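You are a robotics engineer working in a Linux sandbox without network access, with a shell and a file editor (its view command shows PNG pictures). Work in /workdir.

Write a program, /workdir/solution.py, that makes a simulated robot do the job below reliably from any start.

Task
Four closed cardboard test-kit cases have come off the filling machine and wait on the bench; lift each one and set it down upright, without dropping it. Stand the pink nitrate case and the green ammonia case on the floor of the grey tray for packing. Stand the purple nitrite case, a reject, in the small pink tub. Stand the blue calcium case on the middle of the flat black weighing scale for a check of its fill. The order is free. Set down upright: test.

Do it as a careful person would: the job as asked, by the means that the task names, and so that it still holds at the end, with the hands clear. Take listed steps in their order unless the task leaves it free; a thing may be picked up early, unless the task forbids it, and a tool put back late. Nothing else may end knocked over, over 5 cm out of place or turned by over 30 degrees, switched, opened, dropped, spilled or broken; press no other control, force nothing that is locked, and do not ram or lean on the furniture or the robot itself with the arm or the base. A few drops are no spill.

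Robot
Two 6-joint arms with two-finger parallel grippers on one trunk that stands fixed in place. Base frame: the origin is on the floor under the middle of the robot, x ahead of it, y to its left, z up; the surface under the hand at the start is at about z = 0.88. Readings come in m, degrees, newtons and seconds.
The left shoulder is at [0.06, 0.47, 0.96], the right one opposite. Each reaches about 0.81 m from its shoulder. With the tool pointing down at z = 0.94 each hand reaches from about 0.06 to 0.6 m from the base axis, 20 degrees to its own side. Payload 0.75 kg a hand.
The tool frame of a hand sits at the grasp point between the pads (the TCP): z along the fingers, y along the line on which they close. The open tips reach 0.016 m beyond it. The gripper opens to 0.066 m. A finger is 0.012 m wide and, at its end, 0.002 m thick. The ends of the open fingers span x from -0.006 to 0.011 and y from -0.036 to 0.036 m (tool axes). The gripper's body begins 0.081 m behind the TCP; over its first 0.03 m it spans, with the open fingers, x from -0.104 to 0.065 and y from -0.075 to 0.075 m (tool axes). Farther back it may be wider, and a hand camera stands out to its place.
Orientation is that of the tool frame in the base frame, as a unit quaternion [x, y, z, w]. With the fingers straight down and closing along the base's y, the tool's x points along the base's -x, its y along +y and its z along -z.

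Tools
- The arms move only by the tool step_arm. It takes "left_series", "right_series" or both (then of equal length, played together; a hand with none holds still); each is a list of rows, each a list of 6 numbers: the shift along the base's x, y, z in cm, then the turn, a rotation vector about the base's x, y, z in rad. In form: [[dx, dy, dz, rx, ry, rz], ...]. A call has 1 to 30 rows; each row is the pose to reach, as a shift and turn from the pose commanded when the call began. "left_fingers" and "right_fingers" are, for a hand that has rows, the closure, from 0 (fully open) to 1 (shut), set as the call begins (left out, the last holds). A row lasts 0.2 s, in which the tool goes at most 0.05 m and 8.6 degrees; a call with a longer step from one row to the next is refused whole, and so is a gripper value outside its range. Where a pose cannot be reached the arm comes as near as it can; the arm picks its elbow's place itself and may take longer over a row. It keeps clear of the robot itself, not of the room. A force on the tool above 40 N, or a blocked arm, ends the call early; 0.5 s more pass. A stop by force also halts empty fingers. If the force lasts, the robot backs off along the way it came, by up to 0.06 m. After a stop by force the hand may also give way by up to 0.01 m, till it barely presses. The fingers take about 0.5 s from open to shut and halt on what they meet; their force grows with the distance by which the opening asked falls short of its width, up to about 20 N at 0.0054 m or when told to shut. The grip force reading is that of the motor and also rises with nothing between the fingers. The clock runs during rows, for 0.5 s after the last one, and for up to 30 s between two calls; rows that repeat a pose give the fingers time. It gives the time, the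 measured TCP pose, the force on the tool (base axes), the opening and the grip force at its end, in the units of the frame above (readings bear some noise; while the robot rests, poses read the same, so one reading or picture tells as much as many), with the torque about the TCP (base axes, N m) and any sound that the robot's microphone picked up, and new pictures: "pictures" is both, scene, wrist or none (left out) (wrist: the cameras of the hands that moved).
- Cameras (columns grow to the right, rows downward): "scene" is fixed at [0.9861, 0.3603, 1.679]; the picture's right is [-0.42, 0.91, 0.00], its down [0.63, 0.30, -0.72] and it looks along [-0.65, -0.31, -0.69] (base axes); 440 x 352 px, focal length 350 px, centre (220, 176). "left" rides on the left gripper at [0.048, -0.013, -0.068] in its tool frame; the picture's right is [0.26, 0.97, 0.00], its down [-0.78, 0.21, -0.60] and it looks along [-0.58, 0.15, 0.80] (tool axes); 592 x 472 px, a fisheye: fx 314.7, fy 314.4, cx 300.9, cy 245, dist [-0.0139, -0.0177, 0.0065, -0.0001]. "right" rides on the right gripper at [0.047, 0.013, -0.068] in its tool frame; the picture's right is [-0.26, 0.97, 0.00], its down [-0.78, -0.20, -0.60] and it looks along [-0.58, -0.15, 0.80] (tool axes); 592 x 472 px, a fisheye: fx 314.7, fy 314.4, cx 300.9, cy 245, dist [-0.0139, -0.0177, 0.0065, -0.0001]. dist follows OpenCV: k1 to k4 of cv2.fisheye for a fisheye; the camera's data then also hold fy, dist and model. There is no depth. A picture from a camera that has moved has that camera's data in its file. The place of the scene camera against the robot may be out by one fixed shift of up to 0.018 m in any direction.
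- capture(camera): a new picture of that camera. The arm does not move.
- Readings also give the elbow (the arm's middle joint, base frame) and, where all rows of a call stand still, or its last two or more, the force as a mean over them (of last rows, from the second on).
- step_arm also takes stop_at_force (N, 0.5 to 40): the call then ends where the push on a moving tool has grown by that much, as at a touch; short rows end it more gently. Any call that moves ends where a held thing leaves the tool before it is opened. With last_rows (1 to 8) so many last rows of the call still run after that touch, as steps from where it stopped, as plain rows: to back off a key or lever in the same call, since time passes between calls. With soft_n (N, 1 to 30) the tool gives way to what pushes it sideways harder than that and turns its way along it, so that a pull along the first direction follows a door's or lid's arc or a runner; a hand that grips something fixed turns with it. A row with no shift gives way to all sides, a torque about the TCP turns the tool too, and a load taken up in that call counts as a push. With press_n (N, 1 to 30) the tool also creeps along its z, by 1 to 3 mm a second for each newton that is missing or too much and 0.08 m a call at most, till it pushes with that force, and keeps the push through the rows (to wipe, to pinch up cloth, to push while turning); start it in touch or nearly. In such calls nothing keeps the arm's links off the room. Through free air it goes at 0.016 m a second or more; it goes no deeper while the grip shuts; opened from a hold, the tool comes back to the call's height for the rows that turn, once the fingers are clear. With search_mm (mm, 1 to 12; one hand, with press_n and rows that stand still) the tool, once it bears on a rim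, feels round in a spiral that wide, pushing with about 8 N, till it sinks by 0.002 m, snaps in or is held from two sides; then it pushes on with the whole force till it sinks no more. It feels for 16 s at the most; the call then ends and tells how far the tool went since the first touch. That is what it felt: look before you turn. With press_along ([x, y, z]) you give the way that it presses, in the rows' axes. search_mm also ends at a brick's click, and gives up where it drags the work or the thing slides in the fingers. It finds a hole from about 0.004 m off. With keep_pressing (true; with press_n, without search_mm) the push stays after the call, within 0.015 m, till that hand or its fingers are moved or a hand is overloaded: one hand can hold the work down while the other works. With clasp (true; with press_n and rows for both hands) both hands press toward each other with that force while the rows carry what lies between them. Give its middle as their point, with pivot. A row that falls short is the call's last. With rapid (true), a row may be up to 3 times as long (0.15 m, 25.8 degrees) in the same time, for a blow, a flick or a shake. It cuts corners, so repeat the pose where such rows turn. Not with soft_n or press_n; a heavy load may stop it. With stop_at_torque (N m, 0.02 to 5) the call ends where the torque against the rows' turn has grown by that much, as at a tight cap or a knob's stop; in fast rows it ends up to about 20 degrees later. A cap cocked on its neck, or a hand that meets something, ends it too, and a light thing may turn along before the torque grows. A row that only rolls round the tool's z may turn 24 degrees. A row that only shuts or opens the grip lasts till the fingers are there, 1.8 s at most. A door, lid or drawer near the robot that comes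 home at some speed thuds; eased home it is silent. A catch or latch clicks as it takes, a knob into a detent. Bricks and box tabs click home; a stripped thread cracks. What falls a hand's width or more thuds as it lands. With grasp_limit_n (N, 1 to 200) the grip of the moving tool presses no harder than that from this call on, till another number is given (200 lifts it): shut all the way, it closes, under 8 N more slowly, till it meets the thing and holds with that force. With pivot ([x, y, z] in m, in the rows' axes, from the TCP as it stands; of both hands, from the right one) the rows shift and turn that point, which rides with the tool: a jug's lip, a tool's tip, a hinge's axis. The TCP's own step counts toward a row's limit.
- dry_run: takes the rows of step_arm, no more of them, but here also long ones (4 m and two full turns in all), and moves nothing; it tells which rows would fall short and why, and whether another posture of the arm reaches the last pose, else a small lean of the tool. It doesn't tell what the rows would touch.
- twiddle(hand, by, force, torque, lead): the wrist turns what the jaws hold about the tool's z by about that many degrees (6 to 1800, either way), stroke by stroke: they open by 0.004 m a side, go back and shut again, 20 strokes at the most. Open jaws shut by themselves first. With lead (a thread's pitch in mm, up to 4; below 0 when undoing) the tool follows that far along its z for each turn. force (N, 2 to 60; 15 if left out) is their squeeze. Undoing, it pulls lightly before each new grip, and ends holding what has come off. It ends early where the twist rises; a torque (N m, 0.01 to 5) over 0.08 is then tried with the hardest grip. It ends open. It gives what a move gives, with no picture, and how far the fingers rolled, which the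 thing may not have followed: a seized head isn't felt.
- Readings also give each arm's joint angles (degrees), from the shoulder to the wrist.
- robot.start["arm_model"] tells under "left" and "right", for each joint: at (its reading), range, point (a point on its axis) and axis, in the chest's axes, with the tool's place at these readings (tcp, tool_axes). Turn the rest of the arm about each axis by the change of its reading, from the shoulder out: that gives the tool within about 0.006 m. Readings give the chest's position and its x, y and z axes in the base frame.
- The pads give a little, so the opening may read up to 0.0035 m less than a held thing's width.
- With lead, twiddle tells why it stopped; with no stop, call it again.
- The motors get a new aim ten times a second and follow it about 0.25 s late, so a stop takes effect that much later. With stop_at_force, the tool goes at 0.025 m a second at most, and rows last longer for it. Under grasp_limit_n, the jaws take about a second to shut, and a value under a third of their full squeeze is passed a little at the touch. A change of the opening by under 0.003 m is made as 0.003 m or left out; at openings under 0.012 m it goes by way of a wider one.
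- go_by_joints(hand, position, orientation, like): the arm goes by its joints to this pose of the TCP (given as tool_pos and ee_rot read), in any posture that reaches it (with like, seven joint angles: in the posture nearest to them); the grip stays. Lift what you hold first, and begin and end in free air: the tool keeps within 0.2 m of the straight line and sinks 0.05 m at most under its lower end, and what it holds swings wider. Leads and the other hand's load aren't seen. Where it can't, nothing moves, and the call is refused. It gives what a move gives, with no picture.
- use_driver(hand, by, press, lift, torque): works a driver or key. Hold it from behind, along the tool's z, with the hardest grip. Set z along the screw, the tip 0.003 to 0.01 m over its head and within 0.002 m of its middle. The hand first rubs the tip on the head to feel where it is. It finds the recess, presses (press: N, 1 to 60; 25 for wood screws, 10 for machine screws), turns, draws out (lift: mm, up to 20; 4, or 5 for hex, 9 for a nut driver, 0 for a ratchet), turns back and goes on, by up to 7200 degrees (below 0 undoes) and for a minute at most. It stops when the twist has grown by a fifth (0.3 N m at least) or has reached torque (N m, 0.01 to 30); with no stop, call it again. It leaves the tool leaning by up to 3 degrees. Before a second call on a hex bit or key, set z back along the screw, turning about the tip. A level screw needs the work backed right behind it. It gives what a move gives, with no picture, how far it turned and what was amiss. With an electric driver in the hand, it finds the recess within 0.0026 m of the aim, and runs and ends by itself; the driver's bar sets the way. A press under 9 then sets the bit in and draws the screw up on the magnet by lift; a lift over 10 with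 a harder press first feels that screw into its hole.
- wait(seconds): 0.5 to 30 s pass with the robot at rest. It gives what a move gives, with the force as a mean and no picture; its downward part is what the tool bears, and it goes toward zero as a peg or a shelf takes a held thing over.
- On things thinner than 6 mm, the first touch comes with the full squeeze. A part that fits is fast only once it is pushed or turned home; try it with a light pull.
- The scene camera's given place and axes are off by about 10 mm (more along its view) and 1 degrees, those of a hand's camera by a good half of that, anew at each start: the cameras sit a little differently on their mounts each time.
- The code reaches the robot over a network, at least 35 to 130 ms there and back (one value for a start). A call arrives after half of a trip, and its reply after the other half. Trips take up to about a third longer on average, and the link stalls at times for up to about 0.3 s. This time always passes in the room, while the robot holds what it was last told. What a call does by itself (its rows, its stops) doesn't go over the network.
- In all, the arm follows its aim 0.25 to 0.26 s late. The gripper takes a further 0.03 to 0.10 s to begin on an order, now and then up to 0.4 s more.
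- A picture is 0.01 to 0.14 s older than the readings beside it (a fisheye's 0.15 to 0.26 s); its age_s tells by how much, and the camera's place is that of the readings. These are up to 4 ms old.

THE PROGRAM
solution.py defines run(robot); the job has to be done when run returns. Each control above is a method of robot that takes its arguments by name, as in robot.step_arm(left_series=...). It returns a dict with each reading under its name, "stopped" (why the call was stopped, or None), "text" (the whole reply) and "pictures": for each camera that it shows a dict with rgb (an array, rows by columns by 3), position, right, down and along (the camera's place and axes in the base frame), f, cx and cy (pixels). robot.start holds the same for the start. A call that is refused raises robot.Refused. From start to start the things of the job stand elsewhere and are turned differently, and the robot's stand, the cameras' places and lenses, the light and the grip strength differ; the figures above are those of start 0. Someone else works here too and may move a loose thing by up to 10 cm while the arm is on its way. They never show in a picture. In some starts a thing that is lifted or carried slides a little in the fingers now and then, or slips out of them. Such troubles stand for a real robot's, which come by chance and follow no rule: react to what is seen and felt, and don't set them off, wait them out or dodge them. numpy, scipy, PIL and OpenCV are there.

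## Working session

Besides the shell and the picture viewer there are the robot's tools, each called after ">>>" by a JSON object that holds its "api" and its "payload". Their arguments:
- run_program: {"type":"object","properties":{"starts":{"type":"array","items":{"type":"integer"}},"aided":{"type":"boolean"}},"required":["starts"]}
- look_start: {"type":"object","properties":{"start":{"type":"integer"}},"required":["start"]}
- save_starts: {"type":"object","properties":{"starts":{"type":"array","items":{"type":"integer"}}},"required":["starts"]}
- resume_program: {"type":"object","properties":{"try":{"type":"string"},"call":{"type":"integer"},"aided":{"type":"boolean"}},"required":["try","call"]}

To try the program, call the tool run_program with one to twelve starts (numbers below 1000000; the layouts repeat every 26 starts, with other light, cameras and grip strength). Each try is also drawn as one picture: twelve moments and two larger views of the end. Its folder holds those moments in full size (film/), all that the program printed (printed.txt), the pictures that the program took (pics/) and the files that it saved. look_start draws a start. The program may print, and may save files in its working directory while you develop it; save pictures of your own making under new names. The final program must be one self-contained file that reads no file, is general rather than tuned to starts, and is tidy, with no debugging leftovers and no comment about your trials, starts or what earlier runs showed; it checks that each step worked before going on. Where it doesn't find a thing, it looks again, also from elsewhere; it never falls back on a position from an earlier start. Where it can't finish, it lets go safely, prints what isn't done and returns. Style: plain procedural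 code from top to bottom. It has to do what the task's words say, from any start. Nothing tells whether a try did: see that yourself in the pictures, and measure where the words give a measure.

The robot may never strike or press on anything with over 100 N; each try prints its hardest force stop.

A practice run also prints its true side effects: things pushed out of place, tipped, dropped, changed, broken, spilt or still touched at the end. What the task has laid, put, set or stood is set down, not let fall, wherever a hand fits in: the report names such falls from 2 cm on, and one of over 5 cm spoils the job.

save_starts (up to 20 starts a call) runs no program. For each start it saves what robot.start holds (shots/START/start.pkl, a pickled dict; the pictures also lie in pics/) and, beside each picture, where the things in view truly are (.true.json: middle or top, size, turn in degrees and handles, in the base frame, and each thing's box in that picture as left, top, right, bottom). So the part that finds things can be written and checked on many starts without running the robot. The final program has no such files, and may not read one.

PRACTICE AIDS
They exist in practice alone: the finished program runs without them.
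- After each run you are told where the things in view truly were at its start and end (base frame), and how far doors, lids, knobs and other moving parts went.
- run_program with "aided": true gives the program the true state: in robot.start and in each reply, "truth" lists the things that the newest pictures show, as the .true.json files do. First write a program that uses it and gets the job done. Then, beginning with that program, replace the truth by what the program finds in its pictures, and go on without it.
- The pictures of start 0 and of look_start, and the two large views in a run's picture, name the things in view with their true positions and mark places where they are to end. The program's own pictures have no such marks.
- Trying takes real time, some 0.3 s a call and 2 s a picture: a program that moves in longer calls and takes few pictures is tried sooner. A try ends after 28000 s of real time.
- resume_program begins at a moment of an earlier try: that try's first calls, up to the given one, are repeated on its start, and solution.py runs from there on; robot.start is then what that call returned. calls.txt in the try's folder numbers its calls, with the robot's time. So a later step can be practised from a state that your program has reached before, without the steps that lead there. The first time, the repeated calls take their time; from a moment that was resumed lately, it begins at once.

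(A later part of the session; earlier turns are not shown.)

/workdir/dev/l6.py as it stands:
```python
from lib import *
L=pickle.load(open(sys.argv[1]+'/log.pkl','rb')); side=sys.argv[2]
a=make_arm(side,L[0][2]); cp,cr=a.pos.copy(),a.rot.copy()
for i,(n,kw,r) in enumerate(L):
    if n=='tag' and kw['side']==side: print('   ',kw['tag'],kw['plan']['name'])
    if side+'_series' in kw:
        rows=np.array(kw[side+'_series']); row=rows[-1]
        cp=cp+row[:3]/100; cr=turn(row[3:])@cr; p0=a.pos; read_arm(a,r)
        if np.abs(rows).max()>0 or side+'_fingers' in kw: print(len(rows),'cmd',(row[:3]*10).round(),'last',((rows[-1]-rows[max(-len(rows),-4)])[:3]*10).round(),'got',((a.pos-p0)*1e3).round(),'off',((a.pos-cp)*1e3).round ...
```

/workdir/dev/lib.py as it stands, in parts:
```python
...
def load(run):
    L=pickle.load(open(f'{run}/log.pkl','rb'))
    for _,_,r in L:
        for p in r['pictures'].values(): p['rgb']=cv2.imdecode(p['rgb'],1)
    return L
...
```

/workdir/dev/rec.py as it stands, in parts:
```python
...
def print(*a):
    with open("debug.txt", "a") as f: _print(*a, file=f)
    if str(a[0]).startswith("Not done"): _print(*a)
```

>>> {"api": "run_program", "payload": {"starts": [2,3,4,5,7,9], "aided": true}}

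```text
start 2: the program ran to its end; ended at 323 s after 155 calls; force stops 0; side effects: none; picture: runs/006_start2/film.png
truly, at the start (base frame, m): nitrate test kit middle [0.365, -0.257, 0.94], turned 173.0 degrees; grey tray top [0.336, -0.013, 0.883], turned 90.0 degrees; ammonia test kit middle [0.276, 0.263, 0.94], turned 100.0 degrees; nitrite test kit middle [0.273, 0.412, 0.94], turned 88.0 degrees; pink tub top [0.447, 0.261, 0.883], turned -10.0 degrees; calcium test kit middle [0.459, -0.372, 0.94], turned 151.0 degrees; bench scale pan top [0.622, 0.0, 0.898], turned 90.0 degrees; grey tray middle [0.336, -0.013, 0.93], turned 90.0 degrees; pink tub middle [0.447, 0.261, 0.92], turned -10.0 degrees; pencil middle [0.53, -0.17, 0.884], turned 95.0 degrees; assembly bench second drawer middle [0.445, 0.245, 0.768], slid to 0.0 (shut 0.0, open 0.34); drill driver direction switch middle [0.622, 0.288, 1.044], slid to -0.005 (shut -0.005, open 0.005); drill driver middle [0.628, 0.294, 1.02], turned -15.0 degrees; assembly bench third drawer middle [0.445, -0.245, 0.768], slid to 0.0 (shut 0.0, open 0.34); drill driver trigger middle [0.634, 0.314, 1.033], slid to -0.0 (shut 0.0, open 0.008); bench scale middle [0.64, 0.0, 0.889], turned 90.0 degrees
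truly, at the end (base frame, m): nitrate test kit middle [0.337, -0.072, 0.944], turned -180.0 degrees; ammonia test kit middle [0.339, 0.049, 0.944], turned -180.0 degrees; nitrite test kit middle [0.45, 0.26, 0.944], turned 171.0 degrees; calcium test kit middle [0.624, 0.005, 0.958], turned -139.0 degrees; pink tub middle [0.449, 0.26, 0.92], turned -10.0 degrees; drill driver direction switch middle [0.622, 0.288, 1.044], slid to -0.005 (shut -0.005, open 0.005); drill driver middle [0.628, 0.294, 1.02], turned -15.0 degrees; drill driver chuck middle [0.652, 0.382, 1.08], turned to 0.0 degrees (shut 0.0, open 360.0); drill driver trigger middle [0.634, 0.314, 1.033], slid to -0.0 (shut 0.0, open 0.008)
truly, parts that move: assembly bench second drawer slides from 0 (shut) to 340 (open) mm: 0 at the start, 0 to 0 on the way, 0 at the end; drill driver direction switch slides from -5 (shut) to 5 (open) mm: -5 at the start, -5 to -5 on the way, -5 at the end; assembly bench third drawer slides from 0 (shut) to 340 (open) mm: 0 at the start, 0 to 0 on the way, 0 at the end; drill driver trigger slides from 0 (shut) to 8 (open) mm: -0 at the start, -0 to -0 on the way, -0 at the end; drill driver chuck turns from 0 (shut) to 360 (open) degrees: 0 at the start, 0 to 0 on the way, 0 at the end; bench scale tare button slides from 0 (shut) to 2 (open) mm: -0 at the start, -0 to -0 on the way, -0 at the end; spare ball valve handle turns from 0 (shut) to 90 (open) degrees: 0 at the start, 0 to 0 on the way, 0 at the end; moisture meter power switch turns from -7 (shut) to 7 (open) degrees: -7 at the start, -7 to -7 on the way, -7 at the end

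start 3: the program ran to its end; ended at 238 s after 124 calls; force stops 0; side effects: none; picture: runs/006_start3/film.png
truly, at the start (base frame, m): nitrate test kit middle [0.389, -0.31, 0.94], turned 75.0 degrees; grey tray top [0.375, -0.065, 0.883], turned 97.0 degrees; ammonia test kit middle [0.29, 0.151, 0.94], turned 147.0 degrees; nitrite test kit middle [0.366, 0.371, 0.94], turned -131.0 degrees; pink tub top [0.49, 0.204, 0.883], turned -86.0 degrees; calcium test kit middle [0.506, -0.383, 0.94], turned 5.0 degrees; bench scale pan top [0.622, -0.05, 0.898], turned 90.0 degrees; grey tray middle [0.375, -0.065, 0.93], turned 97.0 degrees; pink tub middle [0.49, 0.204, 0.92], turned -86.0 degrees; pencil middle [0.53, -0.22, 0.884], turned 95.0 degrees; drill driver direction switch middle [0.622, 0.238, 1.044], slid to -0.005 (shut -0.005, open 0.005); assembly bench second drawer middle [0.445, 0.195, 0.768], slid to 0.0 (shut 0.0, open 0.34); drill driver middle [0.628, 0.244, 1.02], turned -15.0 degrees; drill driver trigger middle [0.634, 0.264, 1.033], slid to -0.0 (shut 0.0, open 0.008); assembly bench third drawer middle [0.445, -0.295, 0.768], slid to 0.0 (shut 0.0, open 0.34); bench scale middle [0.64, -0.05, 0.889], turned 90.0 degrees
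truly, at the end (base frame, m): nitrate test kit middle [0.382, -0.123, 0.944], turned 7.0 degrees; grey tray top [0.375, -0.065, 0.883], turned 97.0 degrees; ammonia test kit middle [0.366, -0.008, 0.944], turned 96.0 degrees; nitrite test kit middle [0.493, 0.203, 0.944], turned 104.0 degrees; calcium test kit middle [0.622, -0.047, 0.958], turned 40.0 degrees; bench scale pan top [0.622, -0.05, 0.898], turned 90.0 degrees; pink tub middle [0.491, 0.203, 0.92], turned -86.0 degrees; drill driver direction switch middle [0.622, 0.238, 1.044], slid to -0.005 (shut -0.005, open 0.005); drill driver chuck middle [0.652, 0.332, 1.08], turned to 0.0 degrees (shut 0.0, open 360.0); drill driver trigger middle [0.634, 0.264, 1.033], slid to -0.0 (shut 0.0, open 0.008); drill driver middle [0.628, 0.244, 1.02], turned -15.0 degrees
truly, parts that move: drill driver direction switch slides from -5 (shut) to 5 (open) mm: -5 at the start, -5 to -5 on the way, -5 at the end; assembly bench second drawer slides from 0 (shut) to 340 (open) mm: 0 at the start, 0 to 0 on the way, 0 at the end; drill driver trigger slides from 0 (shut) to 8 (open) mm: -0 at the start, -0 to -0 on the way, -0 at the end; assembly bench third drawer slides from 0 (shut) to 340 (open) mm: 0 at the start, 0 to 0 on the way, 0 at the end; drill driver chuck turns from 0 (shut) to 360 (open) degrees: 0 at the start, 0 to 0 on the way, 0 at the end; drill driver battery release button slides from 0 (shut) to 4 (open) mm: -0 at the start, -0 to -0 on the way, -0 at the end; spare ball valve handle turns from 0 (shut) to 90 (open) degrees: 0 at the start, 0 to 0 on the way, 0 at the end; bench scale tare button slides from 0 (shut) to 2 (open) mm: -0 at the start, -0 to -0 on the way, -0 at the end

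start 4: the program ran to its end; ended at 228 s after 123 calls; force stops 3, the hardest at 40 N; side effects: none; picture: runs/006_start4/film.png
truly, at the start (base frame, m): nitrate test kit middle [0.292, -0.301, 0.94], turned 11.0 degrees; grey tray top [0.365, 0.05, 0.883], turned -1.0 degrees; ammonia test kit middle [0.276, 0.301, 0.94], turned -69.0 degrees; nitrite test kit middle [0.377, 0.473, 0.94], turned 144.0 degrees; pink tub top [0.442, 0.298, 0.883], turned 178.0 degrees; calcium test kit middle [0.488, -0.165, 0.94], turned -48.0 degrees; bench scale pan top [0.622, 0.05, 0.898], turned 90.0 degrees; grey tray middle [0.365, 0.05, 0.93], turned -1.0 degrees; pink tub middle [0.442, 0.298, 0.92], turned 178.0 degrees; pencil middle [0.532, -0.12, 0.884], turned 97.0 degrees; drill driver direction switch middle [0.622, 0.338, 1.044], slid to -0.005 (shut -0.005, open 0.005); drill driver middle [0.628, 0.344, 1.02], turned -15.0 degrees; assembly bench second drawer middle [0.445, 0.295, 0.768], slid to 0.0 (shut 0.0, open 0.34); drill driver trigger middle [0.634, 0.364, 1.033], slid to -0.0 (shut 0.0, open 0.008); assembly bench third drawer middle [0.445, -0.195, 0.768], slid to 0.0 (shut 0.0, open 0.34); drill battery middle [0.633, 0.362, 0.905], turned -15.0 degrees
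truly, at the end (base frame, m): nitrate test kit middle [0.425, 0.05, 0.944], turned 69.0 degrees; ammonia test kit middle [0.307, 0.052, 0.944], turned -92.0 degrees; nitrite test kit middle [0.441, 0.296, 0.944], turned 178.0 degrees; calcium test kit middle [0.622, 0.051, 0.958], turned 40.0 degrees; bench scale pan top [0.622, 0.05, 0.898], turned 90.0 degrees; pink tub middle [0.445, 0.297, 0.92], turned 178.0 degrees; drill driver direction switch middle [0.622, 0.338, 1.044], slid to -0.005 (shut -0.005, open 0.005); drill driver middle [0.628, 0.344, 1.02], turned -15.0 degrees; drill driver trigger middle [0.634, 0.364, 1.033], slid to -0.0 (shut 0.0, open 0.008); drill driver chuck middle [0.652, 0.432, 1.08], turned to 0.0 degrees (shut 0.0, open 360.0); grey tray middle [0.366, 0.048, 0.93], turned -1.0 degrees
truly, parts that move: drill driver direction switch slides from -5 (shut) to 5 (open) mm: -5 at the start, -5 to -5 on the way, -5 at the end; assembly bench second drawer slides from 0 (shut) to 340 (open) mm: 0 at the start, 0 to 0 on the way, 0 at the end; drill driver trigger slides from 0 (shut) to 8 (open) mm: -0 at the start, -0 to -0 on the way, -0 at the end; assembly bench third drawer slides from 0 (shut) to 340 (open) mm: 0 at the start, 0 to 0 on the way, 0 at the end; drill driver chuck turns from 0 (shut) to 360 (open) degrees: 0 at the start, 0 to 0 on the way, 0 at the end; bench scale tare button slides from 0 (shut) to 2 (open) mm: -0 at the start, -0 to -0 on the way, -0 at the end; drill driver battery release button slides from 0 (shut) to 4 (open) mm: -0 at the start, -0 to -0 on the way, -0 at the end; butt hinge leaf turns from 0 (shut) to 175 (open) degrees: -0 at the start, -0 to -0 on the way, -0 at the end

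start 5: the program ran to its end; ended at 304 s after 154 calls; force stops 0; side effects: none; picture: runs/006_start5/film.png
truly, at the start (base frame, m): nitrate test kit middle [0.29, -0.339, 0.94], turned 16.0 degrees; grey tray top [0.383, -0.05, 0.883], turned 81.0 degrees; ammonia test kit middle [0.298, 0.215, 0.94], turned -49.0 degrees; nitrite test kit middle [0.352, 0.33, 0.94], turned -37.0 degrees; pink tub top [0.45, 0.2, 0.883], turned -180.0 degrees; calcium test kit middle [0.479, -0.309, 0.94], turned 130.0 degrees; bench scale pan top [0.622, -0.05, 0.898], turned 90.0 degrees; grey tray middle [0.383, -0.05, 0.93], turned 81.0 degrees; pink tub middle [0.45, 0.2, 0.92], turned -180.0 degrees; pencil middle [0.53, -0.22, 0.884], turned 95.0 degrees; drill driver direction switch middle [0.622, 0.238, 1.044], slid to -0.005 (shut -0.005, open 0.005); assembly bench second drawer middle [0.445, 0.195, 0.768], slid to 0.0 (shut 0.0, open 0.34); drill driver middle [0.628, 0.244, 1.02], turned -15.0 degrees; drill driver trigger middle [0.634, 0.264, 1.033], slid to -0.0 (shut 0.0, open 0.008); assembly bench third drawer middle [0.445, -0.295, 0.768], slid to 0.0 (shut 0.0, open 0.34); bench scale middle [0.64, -0.05, 0.889], turned 90.0 degrees
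truly, at the end (base frame, m): nitrate test kit middle [0.376, -0.109, 0.944], turned -8.0 degrees; grey tray top [0.383, -0.05, 0.883], turned 81.0 degrees; ammonia test kit middle [0.395, 0.008, 0.944], turned -29.0 degrees; nitrite test kit middle [0.45, 0.201, 0.944], turned 0.0 degrees; pink tub top [0.453, 0.199, 0.883], turned 180.0 degrees; calcium test kit middle [0.618, -0.049, 0.958], turned -141.0 degrees; bench scale pan top [0.622, -0.05, 0.898], turned 90.0 degrees; pink tub middle [0.453, 0.199, 0.92], turned 180.0 degrees; drill driver chuck middle [0.652, 0.332, 1.08], turned to 0.0 degrees (shut 0.0, open 360.0); drill driver direction switch middle [0.622, 0.238, 1.044], slid to -0.005 (shut -0.005, open 0.005); drill driver trigger middle [0.634, 0.264, 1.033], slid to -0.0 (shut 0.0, open 0.008); drill driver middle [0.628, 0.244, 1.02], turned -15.0 degrees
truly, parts that move: drill driver direction switch slides from -5 (shut) to 5 (open) mm: -5 at the start, -5 to -5 on the way, -5 at the end; assembly bench second drawer slides from 0 (shut) to 340 (open) mm: 0 at the start, 0 to 0 on the way, 0 at the end; drill driver trigger slides from 0 (shut) to 8 (open) mm: -0 at the start, -0 to -0 on the way, -0 at the end; assembly bench third drawer slides from 0 (shut) to 340 (open) mm: 0 at the start, 0 to 0 on the way, 0 at the end; drill driver chuck turns from 0 (shut) to 360 (open) degrees: 0 at the start, 0 to 0 on the way, 0 at the end; drill driver battery release button slides from 0 (shut) to 4 (open) mm: -0 at the start, -0 to -0 on the way, -0 at the end; bench scale tare button slides from 0 (shut) to 2 (open) mm: -0 at the start, -0 to -0 on the way, -0 at the end; spare ball valve handle turns from 0 (shut) to 90 (open) degrees: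 0 at the start, 0 to 0 on the way, 0 at the end

start 7: the program ran to its end; ended at 236 s after 122 calls; force stops 0; side effects: none; picture: runs/006_start7/film.png
truly, at the start (base frame, m): nitrate test kit middle [0.307, -0.295, 0.94], turned 120.0 degrees; grey tray top [0.331, -0.077, 0.883], turned 93.0 degrees; ammonia test kit middle [0.297, 0.185, 0.94], turned 36.0 degrees; nitrite test kit middle [0.359, 0.358, 0.94], turned -15.0 degrees; pink tub top [0.45, 0.2, 0.883], turned -180.0 degrees; calcium test kit middle [0.451, -0.393, 0.94], turned -159.0 degrees; bench scale pan top [0.622, -0.05, 0.898], turned 90.0 degrees; grey tray middle [0.331, -0.077, 0.93], turned 93.0 degrees; pink tub middle [0.45, 0.2, 0.92], turned -180.0 degrees; pencil middle [0.53, -0.22, 0.884], turned 95.0 degrees; assembly bench second drawer middle [0.445, 0.195, 0.768], slid to 0.0 (shut 0.0, open 0.34); drill driver direction switch middle [0.622, 0.238, 1.044], slid to -0.005 (shut -0.005, open 0.005); drill driver middle [0.628, 0.244, 1.02], turned -15.0 degrees; drill driver trigger middle [0.634, 0.264, 1.033], slid to -0.0 (shut 0.0, open 0.008); assembly bench third drawer middle [0.445, -0.295, 0.768], slid to 0.0 (shut 0.0, open 0.34); bench scale middle [0.64, -0.05, 0.889], turned 90.0 degrees
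truly, at the end (base frame, m): nitrate test kit middle [0.336, -0.135, 0.944], turned 3.0 degrees; ammonia test kit middle [0.33, -0.018, 0.944], turned -87.0 degrees; nitrite test kit middle [0.451, 0.2, 0.944], turned 0.0 degrees; calcium test kit middle [0.625, -0.049, 0.958], turned -140.0 degrees; bench scale pan top [0.622, -0.05, 0.898], turned 90.0 degrees; pink tub middle [0.451, 0.199, 0.92], turned 180.0 degrees; grey tray middle [0.331, -0.077, 0.93], turned 93.0 degrees; drill driver chuck middle [0.652, 0.332, 1.08], turned to 0.0 degrees (shut 0.0, open 360.0); drill driver middle [0.628, 0.244, 1.02], turned -15.0 degrees
truly, parts that move: assembly bench second drawer slides from 0 (shut) to 340 (open) mm: 0 at the start, 0 to 0 on the way, 0 at the end; drill driver direction switch slides from -5 (shut) to 5 (open) mm: -5 at the start, -5 to -5 on the way, -5 at the end; drill driver trigger slides from 0 (shut) to 8 (open) mm: -0 at the start, -0 to -0 on the way, -0 at the end; assembly bench third drawer slides from 0 (shut) to 340 (open) mm: 0 at the start, 0 to 0 on the way, 0 at the end; drill driver chuck turns from 0 (shut) to 360 (open) degrees: 0 at the start, 0 to 0 on the way, 0 at the end; drill driver battery release button slides from 0 (shut) to 4 (open) mm: -0 at the start, -0 to -0 on the way, -0 at the end; spare ball valve handle turns from 0 (shut) to 90 (open) degrees: 0 at the start, 0 to 0 on the way, 0 at the end; assembly bench fourth drawer slides from 0 (shut) to 340 (open) mm: 0 at the start, 0 to 0 on the way, 0 at the end

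start 9: the program ran to its end; ended at 291 s after 150 calls; force stops 0; side effects: none; picture: runs/006_start9/film.png
truly, at the start (base frame, m): nitrate test kit middle [0.315, -0.288, 0.94], turned -45.0 degrees; grey tray top [0.391, -0.008, 0.883], turned 88.0 degrees; ammonia test kit middle [0.302, 0.265, 0.94], turned 106.0 degrees; nitrite test kit middle [0.304, 0.383, 0.94], turned 129.0 degrees; pink tub top [0.462, 0.258, 0.883], turned -92.0 degrees; calcium test kit middle [0.446, -0.243, 0.94], turned -163.0 degrees; bench scale pan top [0.622, 0.0, 0.898], turned 90.0 degrees; grey tray middle [0.391, -0.008, 0.93], turned 88.0 degrees; pink tub middle [0.462, 0.258, 0.92], turned -92.0 degrees; drill driver direction switch middle [0.621, 0.288, 1.044], slid to -0.005 (shut -0.005, open 0.005); pencil middle [0.53, -0.17, 0.884], turned 95.0 degrees; drill driver middle [0.628, 0.294, 1.02], turned -15.0 degrees; assembly bench second drawer middle [0.445, 0.245, 0.768], slid to 0.0 (shut 0.0, open 0.34); drill driver trigger middle [0.634, 0.315, 1.033], slid to -0.0 (shut 0.0, open 0.008); assembly bench third drawer middle [0.445, -0.245, 0.768], slid to 0.0 (shut 0.0, open 0.34); drill battery middle [0.633, 0.312, 0.905], turned -15.0 degrees
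truly, at the end (base frame, m): nitrate test kit middle [0.388, -0.065, 0.944], turned -2.0 degrees; grey tray top [0.391, -0.008, 0.883], turned 88.0 degrees; ammonia test kit middle [0.302, 0.265, 0.94], turned 106.0 degrees; nitrite test kit middle [0.304, 0.383, 0.94], turned 129.0 degrees; pink tub top [0.462, 0.258, 0.883], turned -92.0 degrees; calcium test kit middle [0.624, -0.001, 0.958], turned -120.0 degrees; pink tub middle [0.462, 0.258, 0.92], turned -92.0 degrees; drill driver direction switch middle [0.621, 0.288, 1.044], slid to -0.005 (shut -0.005, open 0.005); drill driver middle [0.628, 0.294, 1.02], turned -15.0 degrees; drill driver chuck middle [0.652, 0.382, 1.08], turned to 0.0 degrees (shut 0.0, open 360.0); drill driver trigger middle [0.634, 0.315, 1.033], slid to -0.0 (shut 0.0, open 0.008)
truly, parts that move: drill driver direction switch slides from -5 (shut) to 5 (open) mm: -5 at the start, -5 to -5 on the way, -5 at the end; assembly bench second drawer slides from 0 (shut) to 340 (open) mm: 0 at the start, 0 to 0 on the way, 0 at the end; drill driver trigger slides from 0 (shut) to 8 (open) mm: -0 at the start, -0 to -0 on the way, -0 at the end; assembly bench third drawer slides from 0 (shut) to 340 (open) mm: 0 at the start, 0 to 0 on the way, 0 at the end; drill driver chuck turns from 0 (shut) to 360 (open) degrees: 0 at the start, 0 to 0 on the way, 0 at the end; assembly bench fourth drawer slides from 0 (shut) to 340 (open) mm: 0 at the start, 0 to 0 on the way, 0 at the end; bench scale tare button slides from 0 (shut) to 2 (open) mm: -0 at the start, -0 to -0 on the way, -0 at the end; spare ball valve handle turns from 0 (shut) to 90 (open) degrees: 0 at the start, 0 to 0 on the way, 0 at the end
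Not done: the ammonia case does not stand at its place (tray).
Not done: the nitrite case does not stand at its place (tub).
```

```bash
cd /workdir && for s in 9 4; do echo == $s; grep -v 'down gap' runs/006_start$s/debug.txt | cut -c1-130 | head -70; done; python3 - <<'EOF'
import pickle,numpy as np
L=pickle.load(open('runs/006_start4/log.pkl','rb'))
for i,(n,kw,r) in enumerate(L):
    if n=='tag': t=(kw['tag'],kw['plan']['name'])
    if r.get('stopped'): print(i,t,r['stopped'],[np.round(v[-1],2) for k,v in kw.items() if 'series' in k],r['right_tool_pos'],r['right_wrist_force'],r['right_joint angles'])
EOF
```

```text
== 9
nitrate right 0.5 [0.349 0.028 0.   ] [ 0.319 -0.289  0.88   5.509] [ 0.392 -0.069  0.883  6.253]
   review scale 28 62.0 -> 43 58.0 [ 0.006  0.    -0.   ]
  close in 0.99 158 []
  close in 0.92 168 []
  closed 0.0444
   grip [19.9 29.1  1.8  0.2 -0.2] 0.88 127
   grip [20.3 29.   1.7  0.3  0.4] 0.87 126
  hover [] 0.4 [ 0.391 -0.068  0.883  6.255]
   grip [20.1 29.3  1.8  0.3  0.3] 0.85 127
calcium right 1.6 [1.134 0.028 0.   ] [ 0.449 -0.244  0.88   0.302] [0.627 0.    0.898 1.053]
  close in 0.94 106 []
   review scale 26 67.0 -> 36 72.0 [ 0.026 -0.    -0.   ]
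  close in 0.98 123 ['scale']
   review scale 56 106.0 -> 61 110.0 [-0.026  0.    -0.   ]
  FAILED 0.0659
   review scale 38 86.0 -> 51 87.0 [-0.026  0.    -0.   ]
calcium right 1.6 [1.134 0.028 0.   ] [ 0.449 -0.244  0.88   0.306] [0.627 0.    0.898 1.045]
  close in 0.97 108 []
   review scale 26 68.0 -> 33 74.0 [ 0.022  0.006 -0.   ]
  close in 1.0 122 []
  closed 0.0444
   grip [65.5 29.7 -0.1  0.5 -0. ] 1.0 40
   grip [65.4 29.7  0.1  0.2 -0.3] 1.0 40
  hover [] 0.3 [ 0.626 -0.     0.898  1.048]
   grip [65.6 29.6  0.1  0.2 -0.3] 1.0 40
nitrite left 0.7 [0.349 0.028 0.   ] [0.305 0.383 0.88  5.4  ] [0.463 0.258 0.883 4.678]
  close in 0.95 152 []
   review scale 3 15.0 -> 23 38.0 [ 0.092 -0.071 -0.   ]
  close in 0.94 171 ['scale']
   review scale 27 73.0 -> 48 76.0 [-0.091  0.07  -0.   ]
  FAILED 0.0659
nitrite left 0.7 [0.349 0.028 0.   ] [0.306 0.384 0.88  5.393] [0.463 0.257 0.883 4.676]
  close in 0.95 155 []
   review scale 4 15.0 -> 23 40.0 [ 0.091 -0.071 -0.   ]
  close in 0.93 170 ['scale']
   review scale 25 76.0 -> 47 76.0 [-0.09  0.07 -0.  ]
  FAILED 0.0659
nitrite left 0.7 [0.349 0.028 0.   ] [0.306 0.383 0.88  5.393] [0.463 0.257 0.883 4.678]
  close in 0.91 156 []
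   review scale 3 15.0 -> 23 38.0 [ 0.093 -0.074 -0.   ]
  close in 0.93 171 ['scale']
   review scale 27 75.0 -> 50 76.0 [-0.093  0.073 -0.   ]
  FAILED 0.0659
nitrite left 0.7 [0.349 0.028 0.   ] [0.305 0.383 0.88  5.391] [0.463 0.257 0.883 4.677]
  close in 0.94 155 []
   review scale 4 15.0 -> 23 38.0 [ 0.088 -0.067 -0.   ]
  close in 0.93 169 ['scale']
   review scale 27 75.0 -> 52 77.0 [-0.088  0.066 -0.   ]
  FAILED 0.0659
nitrite left 0.7 [0.349 0.028 0.   ] [0.305 0.383 0.88  5.392] [0.463 0.257 0.883 4.671]
  close in 0.93 155 []
   review scale 3 15.0 -> 22 39.0 [ 0.093 -0.071 -0.   ]
  close in 0.92 171 ['scale']
   review scale 30 76.0 -> 48 76.0 [-0.092  0.07  -0.   ]
  FAILED 0.0659
nitrite left 0.7 [0.349 0.028 0.   ] [0.305 0.383 0.88  5.392] [0.463 0.257 0.883 4.675]
  close in 0.92 155 []
   review scale 2 15.0 -> 23 39.0 [ 0.095 -0.072 -0.   ]
  close in 0.93 170 ['scale']
   review scale 29 78.0 -> 50 77.0 [-0.095  0.071 -0.   ]
  FAILED 0.0659
nitrite left 0.7 [0.349 0.028 0.   ] [0.305 0.383 0.88  5.392] [0.463 0.257 0.883 4.677]
  close in 0.9 156 []
   review scale 2 15.0 -> 20 38.0 [ 0.089 -0.068 -0.   ]
  close in 0.94 170 ['scale']
   review scale 28 77.0 -> 49 76.0 [-0.089  0.068 -0.   ]
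  FAILED 0.0659
Not done: the ammonia case does not stand at its place (tray).
Not done: the nitrite case does not stand at its place (tub).
== 4
ammonia left 0.5 [0.349 0.028 0.   ] [0.276 0.301 0.88  5.088] [0.307 0.051 0.883 4.694]
  close in 0.98 149 []
  close in 0.96 153 []
  closed 0.0444
   grip [20.5 27.9 -0.4 -0.3 -0.1] 0.84 118
   grip [20.3 27.8 -0.4 -0.5 -0.1] 0.88 120
  hover [] 0.4 [0.307 0.053 0.883 4.678]
   grip [20.5 27.9 -0.4 -0.3 -0.1] 0.86 119
nitrite left 0.6 [0.349 0.028 0.   ] [0.376 0.477 0.88  5.68 ] [ 0.443  0.301  0.883 -0.026]
  close in 0.96 148 []
  close in 0.93 156 []
  closed 0.0444
   grip [20.1 29.2 -0.8 -0.3  0.1] 0.85 120
   grip [20.1 29.2 -0.7 -0.3  0.4] 0.85 120
  hover [] 0.6 [ 0.445  0.3    0.883 -0.028]
   grip [15.3 26.4 -1.3 -0.   0.4] 0.51 130
nitrate right 1.5 [0.698 0.02  0.   ] [ 0.294 -0.303  0.88   0.198] [0.426 0.048 0.883 1.191]
  close in 1.0 117 []
  close in 0.98 127 []
  closed 0.0444
   grip [40.1 20.1  2.2  0.3  0.3] 0.94 81
   grip [40.3 20.2  2.3  0.3  0.3] 0.95 82
  hover [] 0.9 [0.426 0.048 0.883 1.207]
   grip [40.1 20.2  2.5  0.3  0.1] 0.93 81
calcium right 9.0 [1.134 0.014 0.   ] [ 0.491 -0.165  0.88   5.462] [0.623 0.051 0.898 0.704]
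  close in 0.99 91 []
  close in 0.99 106 []
  closed 0.0444
   grip [64.6 17.4  2.2  0.2  0.4] 1.0 35
   grip [65.1 17.1  2.   0.1  0.2] 1.0 35
  hover [] 3.3 [0.623 0.051 0.898 0.697]
   grip [65.2 17.1  2.1  0.1  0.2] 1.0 35
94 ('lifted', 'nitrate') stopped in row 2 (right hand): the force on the tool passed its limit at 40 N (the readings are from after the stop); the commanded pose is now the measured one [array([-0.41,  0.  ,  0.59,  0.01, -0.02,  0.01])] [0.4269, 0.0556, 1.0892] [11.5, 14.1, 9.7] [52.3, 38.6, 0.0, 34.2, 9.7, 70.0, -14.6]
141 ('low', 'calcium') stopped in row 2 (right hand): the force on the tool passed its limit at 40 N (the readings are from after the stop); the commanded pose is now the measured one [array([ 0. ,  0. , -0.5,  0. ,  0. ,  0. ])] [0.6153, 0.0562, 1.0089] [20.6, 21.7, 6.8] [44.6, 56.9, 0.0, 29.7, -9.2, 28.0, 10.3]
144 ('low', 'calcium') stopped in row 4 (right hand): the force on the tool passed its limit at 40 N (the readings are from after the stop); the commanded pose is now the measured one [array([-4.98, -4.19,  6.5 ,  0.  ,  0.  ,  0.  ])] [0.6106, 0.0516, 0.9971] [-24.1, -26.0, -4.3] [44.6, 54.5, 0.0, 36.0, -10.6, 25.4, 11.8]
```

```bash
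cd /workdir && for s in 2 4 5; do echo == $s; awk '/down gap/{printf "%s/%s/%s ", $3,$5,$7; d=1; next} d{print ""; d=0} /right|left|FAILED|review/{print substr($0,1,100)}' runs/006_start$s/debug.txt; echo; done; ls runs/006_start4/film
```

```text
== 2
nitrate right 0.5 [0.349 0.028 0.   ] [ 0.362 -0.26   0.88   6.162] [ 0.332 -0.076  0.883  6.287]
   review scale 51 118.0 -> 51 118.0 [ 0.001  0.001 -0.   ]
92.0/0.0/8.9 48.1/0.0/3.7 26.2/0.0/4.0 21.3/8.1/2.7 
18.7/16.3/1.0 9.1/0.0/6.3 3.9/0.0/5.5 2.0/3.0/14.1 1.8/7.8/18.5 
calcium right 0.8 [0.96  0.028 0.   ] [ 0.456 -0.378  0.88   5.765] [ 0.62  -0.001  0.898  0.694]
2.9/0.0/6.7 
2.9/4.9/6.2 2.4/9.3/8.9 
ammonia left 0.5 [0.262 0.028 0.   ] [0.271 0.261 0.88  4.894] [0.331 0.046 0.883 6.296]
80.8/0.0/10.5 39.2/0.0/5.8 23.0/0.0/4.4 
16.0/4.6/4.6 15.2/11.8/-0.3 13.2/17.4/4.7 6.4/0.0/5.9 1.7/0.0/9.4 1.0/4.3/16.3 0.8/9.2/20.1 
   review nitrate 32 72.0 -> 34 61.0 [ 0.002 -0.006 -0.   ]
nitrite left 0.6 [0.349 0.028 0.   ] [0.268 0.412 0.88  4.666] [0.444 0.26  0.883 6.12 ]
   review scale 9 20.0 -> 13 18.0 [-0.006  0.028 -0.   ]
   review scale 30 89.0 -> 56 92.0 [ 0.006 -0.027 -0.   ]
  FAILED 0.0661
nitrite left 0.6 [0.349 0.028 0.   ] [0.269 0.412 0.88  4.679] [0.444 0.26  0.883 6.12 ]
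   review scale 10 20.0 -> 14 19.0 [-0.004  0.025 -0.   ]
   review scale 27 88.0 -> 60 93.0 [ 0.004 -0.026 -0.   ]
  FAILED 0.0661
nitrite left 0.6 [0.349 0.028 0.   ] [0.269 0.412 0.88  4.676] [0.444 0.259 0.883 6.121]
   review scale 8 19.0 -> 11 16.0 [-0.004  0.027 -0.   ]
   review scale 25 86.0 -> 57 91.0 [ 0.004 -0.027 -0.   ]
  FAILED 0.0661
nitrite left 0.6 [0.349 0.028 0.   ] [0.269 0.412 0.88  4.677] [0.444 0.26  0.883 6.12 ]
   review scale 9 20.0 -> 12 17.0 [-0.005  0.027 -0.   ]
   review scale 26 87.0 -> 58 91.0 [ 0.005 -0.028 -0.   ]
  FAILED 0.0661
nitrite left 0.6 [0.349 0.028 0.   ] [0.269 0.412 0.88  4.675] [0.444 0.26  0.883 6.119]
94.5/0.0/6.1 50.8/0.0/4.1 29.2/0.0/4.1 22.7/8.2/6.0 
10.0/0.0/3.4 7.1/2.1/6.5 2.8/0.0/6.7 2.1/4.3/14.8 1.5/8.8/19.0 
== 4
ammonia left 0.5 [0.349 0.028 0.   ] [0.276 0.301 0.88  5.088] [0.307 0.051 0.883 4.694]
101.5/0.0/7.5 51.7/0.0/4.1 35.5/9.6/5.5 24.6/16.6/4.3 
14.1/0.0/5.7 6.3/0.0/6.2 2.2/0.0/7.9 1.7/4.5/15.2 1.8/9.6/19.8 
nitrite left 0.6 [0.349 0.028 0.   ] [0.376 0.477 0.88  5.68 ] [ 0.443  0.301  0.883 -0.026]
102.5/0.0/7.2 48.8/0.0/4.3 28.7/0.0/4.8 20.9/6.5/5.8 
5.7/0.0/-6.4 3.9/3.2/2.2 2.6/7.0/10.9 2.1/11.5/15.8 
nitrate right 1.5 [0.698 0.02  0.   ] [ 0.294 -0.303  0.88   0.198] [0.426 0.048 0.883 1.191]
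49.7/0.0/5.1 29.3/0.0/3.9 26.8/12.1/6.3 22.0/20.7/6.1 
calcium right 9.0 [1.134 0.014 0.   ] [ 0.491 -0.165  0.88   5.462] [0.623 0.051 0.898 0.704]
0.7/0.0/3.0 
0.7/4.8/6.8 0.5/9.6/8.2 
== 5
calcium right 1.8 [0.785 0.02  0.   ] [ 0.479 -0.308  0.88   5.413] [ 0.618 -0.045  0.898  0.694]
0.4/0.0/6.2 
0.3/4.6/7.5 0.2/9.5/3.3 
nitrate right 0.4 [0.349 0.028 0.   ] [ 0.289 -0.338  0.88   0.288] [ 0.373 -0.107  0.883  6.133]
89.0/0.0/6.5 45.7/0.0/3.8 30.8/7.9/3.8 25.3/17.8/5.2 12.1/0.0/3.3 
7.1/0.0/4.4 1.5/0.0/6.1 1.2/4.7/16.5 1.0/9.6/20.5 
nitrite left 0.7 [0.349 0.028 0.   ] [0.351 0.333 0.88  5.623] [0.448 0.203 0.883 0.   ]
   review scale 6 17.0 -> 0 3.0 [-0.09  -0.072 -0.   ]
92.1/0.0/7.6 47.1/0.0/3.6 24.5/0.0/4.0 
23.7/11.5/5.2 15.0/0.0/6.3 8.6/0.0/6.0 3.5/0.0/9.2 3.0/4.5/11.2 2.7/9.2/19.6 
ammonia left 0.8 [0.436 0.028 0.   ] [0.298 0.218 0.88  5.436] [0.391 0.013 0.883 5.784]
   review scale 13 28.0 -> 19 38.0 [ 0.042 -0.016  0.   ]
   review scale 32 110.0 -> 86 124.0 [-0.041  0.014 -0.   ]
  FAILED 0.066
ammonia left 0.8 [0.436 0.028 0.   ] [0.295 0.219 0.88  5.444] [0.391 0.011 0.883 5.784]
   review scale 12 29.0 -> 21 37.0 [ 0.039 -0.018 -0.   ]
   review scale 31 110.0 -> 87 124.0 [-0.039  0.016 -0.   ]
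  FAILED 0.066
ammonia left 0.8 [0.436 0.028 0.   ] [0.296 0.219 0.88  5.441] [0.392 0.011 0.883 5.783]
   review scale 10 29.0 -> 20 37.0 [ 0.038 -0.017 -0.   ]
   review scale 31 112.0 -> 86 124.0 [-0.038  0.015 -0.   ]
  FAILED 0.066
ammonia left 0.8 [0.436 0.028 0.   ] [0.296 0.219 0.88  5.445] [0.391 0.011 0.883 5.784]
   review scale 14 29.0 -> 21 39.0 [ 0.043 -0.017  0.   ]
   review scale 34 111.0 -> 90 124.0 [-0.041  0.014 -0.   ]
  FAILED 0.066
ammonia left 0.8 [0.436 0.028 0.   ] [0.296 0.219 0.88  5.445] [0.392 0.011 0.883 5.783]
   review scale 14 29.0 -> 16 34.0 [ 0.042 -0.013  0.   ]
57.8/0.0/6.1 30.3/0.0/4.3 19.2/0.0/4.7 
19.4/9.7/1.4 17.4/17.4/4.9 8.1/0.0/1.9 5.1/2.0/5.8 2.2/4.1/5.3 2.0/8.9/15.5 
00_0s.png
01_21s.png
02_51s.png
03_67s.png
04_79s.png
05_93s.png
06_114s.png
07_134s.png
08_151s.png
09_170s.png
10_208s.png
11_228s.png
```

View /workdir/runs/006_start4/film.png

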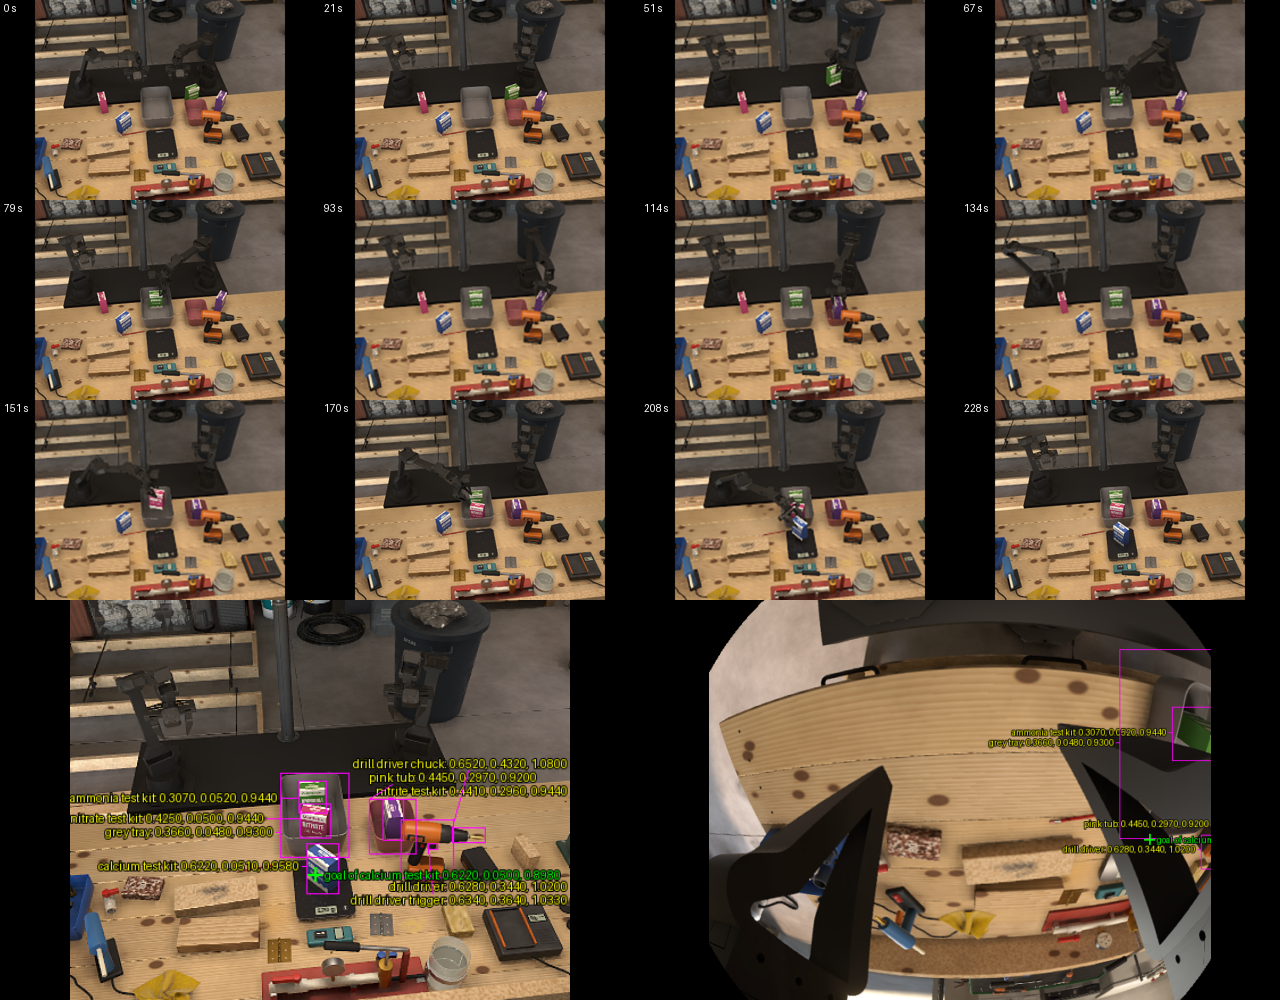

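```bash
cd /workdir && python3 dev/l6.py runs/006_start4 left | sed -n '8,75p' | cut -c1-140;  python3 dev/l6.py runs/006_start4 right | sed -n '18,32p' | cut -c1-140
```

```text
    pre ammonia
5 cmd [  5.  -8. -23.] last [  3.  -4. -11.] got [  5.  -6. -18.] off [-1.  2.  6.] [-1.   0.4 -0.2] [1.  1.  7.7] 
2 cmd [ 0. -1. -5.] last [0. 0. 0.] got [ 1. -2. -4.] off [-1.  1.  7.] [-0.9  0.3 -0.2] [-0.9  2.3  2.2] 
    pre ammonia
7 cmd [  4. -14. -41.] last [  1.  -5. -14.] got [  5. -13. -40.] off [-0.  2.  7.] [-0.7  0.3  0.1] [2.7 0.1 8. ] 
4 cmd [0. 0. 0.] last [0. 0. 0.] got [-0. -1. -1.] off [-0.  2.  7.] [-0.9  0.3 -0.4] [-0.1  2.5  6.5] 
5 cmd [ 0.  0. 30.] last [ 0.  0. 15.] got [-2.  1. 18.] off [-3.  3. -5.] [ 0.3  2.1 -0.4] [  2.4   1.  -12. ] 
    lifted ammonia
10 cmd [  1.  -0. 138.] last [ 0. -0. 20.] got [  2.   0. 144.] off [-1.  3.  1.] [-0.5  1.  -0.1] [ -7.6   6.  -13.3] 
15 cmd [  30. -253.   -6.] last [ -4. -21.  -0.] got [  31. -255.   -9.] off [-0.  1. -2.] [ 0.4  1.3 -0. ] [-13.7  20.  -16.5] 
    hover ammonia
2 cmd [-1.  3. -0.] last [0. 0. 0.] got [-0. -1. -6.] off [ 1. -3. -8.] [0.8 1.5 0. ] [  9.3 -13.9  10.3] 
2 cmd [-1.  4.  5.] last [0. 0. 0.] got [ 1.  2. -1.] off [  3.  -6. -14.] [ 1.5  1.9 -0.3] [ 12.5 -19.7   9.9] 
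2 cmd [-2.  3.  7.] last [0. 0. 0.] got [-1.  2.  6.] off [  3.  -6. -15.] [ 1.7  2.  -0.3] [ 14.2 -21.3  11.6] 
8 cmd [ -1.   0. -50.] last [ -0.   0. -14.] got [ -1.   4. -49.] off [  3.  -2. -15.] [ 1.7  2.2 -0.1] [ 13.2 -19.    7.5] 
8 cmd [  0.  -3. -50.] last [  0.  -1. -14.] got [ -1.  -1. -50.] off [  2.  -0. -15.] [1.4 2.1 0. ] [ 12.9 -16.2   4.1] 
5 cmd [  1.  -2. -26.] last [  0.  -1. -13.] got [ -0.  -2. -16.] off [ 1.  1. -5.] [ 0.6  1.5 -0.2] [ 6.6 -9.1  5.5] 
4 cmd [  1.  -1. -18.] last [  1.  -1. -12.] got [ -1.   0. -11.] off [-0.  2.  2.] [-0.3  1.  -0.3] [-0.1 -0.2  4.3] 
    low ammonia
3 cmd [  2.  -1. -12.] last [ 1. -1. -6.] got [  1.  -2. -10.] off [-1.  1.  4.] [-0.2  1.  -0.3] [ 2.  -3.6  5.7] 
2 cmd [ 0.  1. -7.] last [0. 0. 0.] got [ 0.  0. -8.] off [-1.  1.  3.] [-0.1  0.8 -0.4] [ 1.9 -3.9  6.2] 
2 cmd [ 0.  0. -5.] last [0. 0. 0.] got [-0.  1. -4.] off [-1.  2.  4.] [ 0.   0.7 -0.5] [ 2.5 -3.1  7.9] 
2 cmd [ 0.  0. -5.] last [0. 0. 0.] got [ 0. -1. -1.] off [-1.  0.  8.] [-0.6  0.7 -0.3] [ 3.5 -5.2 15.2] 
2 cmd [ 0.  0. -5.] last [0. 0. 0.] got [ 0. -1.  0.] off [-0. -1. 13.] [-1.2  0.7 -0.3] [ 5.8 -6.8 19.8] 
4 cmd [0. 0. 0.] last [0. 0. 0.] got [ 0.  0. -0.] off [-0. -0. 13.] [-1.1  0.6 -0.2] [ 1.6 -2.6  1. ] 
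9 cmd [ 1. 26. 65.] last [ 0.  4. 11.] got [-1. 27. 34.] off [ -2.   1. -17.] [ 1.7  2.3 -0.5] [-2.1  0.  -8.6] 
    back ammonia
28 cmd [ 51. 415.  25.] last [ -0.  -0. -30.] got [ 53. 416.  42.] off [0. 2. 0.] [-1.1  1.2 -0. ] [12.   1.9  8.3] 
4 cmd [ -2.  -1. -17.] last [ -1.  -1. -11.] got [ -4.  -1. -15.] off [-1.  2.  2.] [-1.3  0.4 -0. ] [7.5 3.  7.1] 
    pre nitrite
5 cmd [  9.  -7. -25.] last [  5.  -4. -12.] got [ 10.  -8. -19.] off [-1.  2.  7.] [-1.  -0.2  0. ] [0.4 1.  6.7] 
2 cmd [-1.  0. -6.] last [0. 0. 0.] got [-1. -1. -7.] off [-1.  2.  7.] [-0.7 -0.2 -0.2] [1.6 2.1 7.3] 
    pre nitrite
7 cmd [ 13.  -9. -41.] last [  4.  -3. -14.] got [ 13.  -7. -40.] off [-1.  3.  7.] [-0.8 -0.  -0.1] [0.8 1.6 8.2] 
4 cmd [0. 0. 0.] last [0. 0. 0.] got [ 0. -0. -1.] off [-1.  3.  6.] [-0.8 -0.   0.1] [-3.7  2.8  5.6] 
5 cmd [ 0.  0. 30.] last [ 0.  0. 15.] got [-2. -1. 16.] off [-4.  1. -8.] [-1.1  2.4  0. ] [  0.    1.6 -12.1] 
    lifted nitrite
11 cmd [  0.   0. 142.] last [ 0.  0. 18.] got [  2.   0. 150.] off [-1.  1.  1.] [-1.   0.6 -0.1] [-12.3  -0.4 -13.9] 
3 cmd [-2.  0. -8.] last [-1.  0. -4.] got [-1.  1. -3.] off [0. 1. 6.] [-0.9 -0.3 -0.2] [1.4 0.3 3.8] 
14 cmd [  68. -175.   -3.] last [  2. -19.  -0.] got [  67. -174.  -11.] off [-1.  2. -1.] [-0.3  0.2 -0.4] [-13.9   8.9 -13.8] 
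2 cmd [ 1. -1.  8.] last [0. 0. 0.] got [ 1. -1.  8.] off [-1.  2. -1.] [-0.5  0.4 -0.2] [-13.2   8.5 -14.2] 
    hover nitrite
8 cmd [  1.  -1. -50.] last [  0.  -0. -14.] got [  5.  -3. -54.] off [ 2. -1. -5.] [-0.1  0.8 -0.3] [12.8 -6.2  7.2] 
8 cmd [ -3.   2. -50.] last [ -1.   1. -14.] got [ -5.   2. -54.] off [-0. -1. -9.] [ 0.2  1.6 -0.7] [15.2 -9.7  4.3] 
5 cmd [  2.  -0. -24.] last [  1.  -0. -12.] got [  2.   1. -20.] off [-0.  0. -4.] [ 0.1  0.9 -0.4] [10.6 -5.3  4.8] 
3 cmd [  0.  -1. -14.] last [ 0. -1. -7.] got [-1. -0. -8.] off [-1.  2.  2.] [-0.3 -0.2 -0. ] [ 5.1 -1.8  5.8] 
    low nitrite
3 cmd [ 1. -1. -9.] last [ 1. -1. -5.] got [ -2.  -1. -13.] off [-4.  1. -1.] [-0.5  0.1 -0.3] [-14.6   6.8  -6.4] 
2 cmd [ 0.  0. -5.] last [0. 0. 0.] got [ 1. -1. -2.] off [-3.  1.  2.] [-0.6 -0.  -0.3] [-4.9  1.6  2.2] 
2 cmd [ 0.  0. -5.] last [0. 0. 0.] got [ 1. -1. -1.] off [-2. -0.  6.] [-0.7 -0.4 -0.4] [ 3.6 -3.4 10.9] 
2 cmd [ 0.  0. -5.] last [0. 0. 0.] got [ 2. -0. -0.] off [-0. -0. 10.] [-1.  -1.1 -0.3] [ 4.8 -2.9 15.8] 
4 cmd [0. 0. 0.] last [0. 0. 0.] got [-0. -0.  0.] off [-0. -0. 10.] [-1.  -1.1 -0.3] [ 1.1 -1.6  0.3] 
9 cmd [-19.   1.  65.] last [-3.  0. 11.] got [-18.   3.  43.] off [  0.   2. -12.] [ 0.6  1.7 -0.4] [ 0.4  1.2 -8.6] 
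    back nitrite
15 cmd [-183.   61.  166.] last [-21.   9.  17.] got [-181.   58.  176.] off [ 2. -2. -1.] [0.  0.9 0.5] [  1.4   1.5 -10.8] 
2 cmd [-3. -4. -0.] last [0. 0. 0.] got [ -2.  -1. -17.] off [  7.   5. -44.] [-3.5  3.6  0.3] [21.9 28.3 10. ] 
4 cmd [-2. -3. 17.] last [-1. -2. 11.] got [-1. -3. 17.] off [  7.   5. -44.] [-3.5  3.8  0.5] [16.1 21.8  5.4] 
8 cmd [ -0.  -0. -49.] last [ -0.  -0. -14.] got [ -1.  -3. -49.] off [  7.   3. -44.] [-3.4  3.8  0.6] [18.7 24.4  5.1] 
5 cmd [ -0.   3. -25.] last [ -0.   1. -12.] got [ -1.   1. -20.] off [  6.   1. -40.] [-2.9  3.4  0.3] [15.9 20.1  3.9] 
3 cmd [  0.   2. -15.] last [ 0.  1. -7.] got [-1.  1. -3.] off [  6.   0. -28.] [-2.2  2.9  0.4] [ 9.7 11.2  6.3] 
3 cmd [  1.   1. -13.] last [ 0.  0. -7.] got [-1.  0. -5.] off [  4.  -0. -19.] [-1.6  2.2  0.5] [5.1 5.1 6.1] 
    low nitrate
4 cmd [0. 0. 0.] last [0. 0. 0.] got [ 0.  0. -0.] off [  4.  -0. -20.] [-1.9  2.2  0.5] [-0.6 -1.  -0.7] 
11 cmd [-19. -53.  65.] last [-2. -7.  8.] got [-17. -48.  50.] off [  6.   5. -35.] [-2.6  3.   0.6] [14.1 17.4  3.4] 
    back nitrate
30 cmd [ 32. -98. 104.] last [  2.  -8. -14.] got [ 29. -99. 123.] off [  4.   4. -16.] [0.7 1.1 1.9] [ -8.2 -18.4  -8.3] 
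7 cmd [   7.  -13. -122.] last [  1.   1. -36.] got [   6.  -14. -127.] off [  3.   3. -21.] [0.1 1.  1.3] [ 8.2 17.2  5.2] 
2 cmd [1. 1. 5.] last [0. 0. 0.] got [ 2.  1. -2.] off [  4.   4. -28.] [-0.4  1.1  1.2] [ 7.8 17.1  2.8] 
2 cmd [-1. -0.  7.] last [0. 0. 0.] got [-0.  1.  1.] off [  4.   5. -34.] [-1.   1.6  1.2] [-4.2 -8.6 -9.2] 
2 cmd [-0. -1.  6.] last [0. 0. 0.] got [0. 0. 3.] off [  5.   6. -37.] [-1.3  2.   1.4] [ 4.2  8.3 -3.4] 
```

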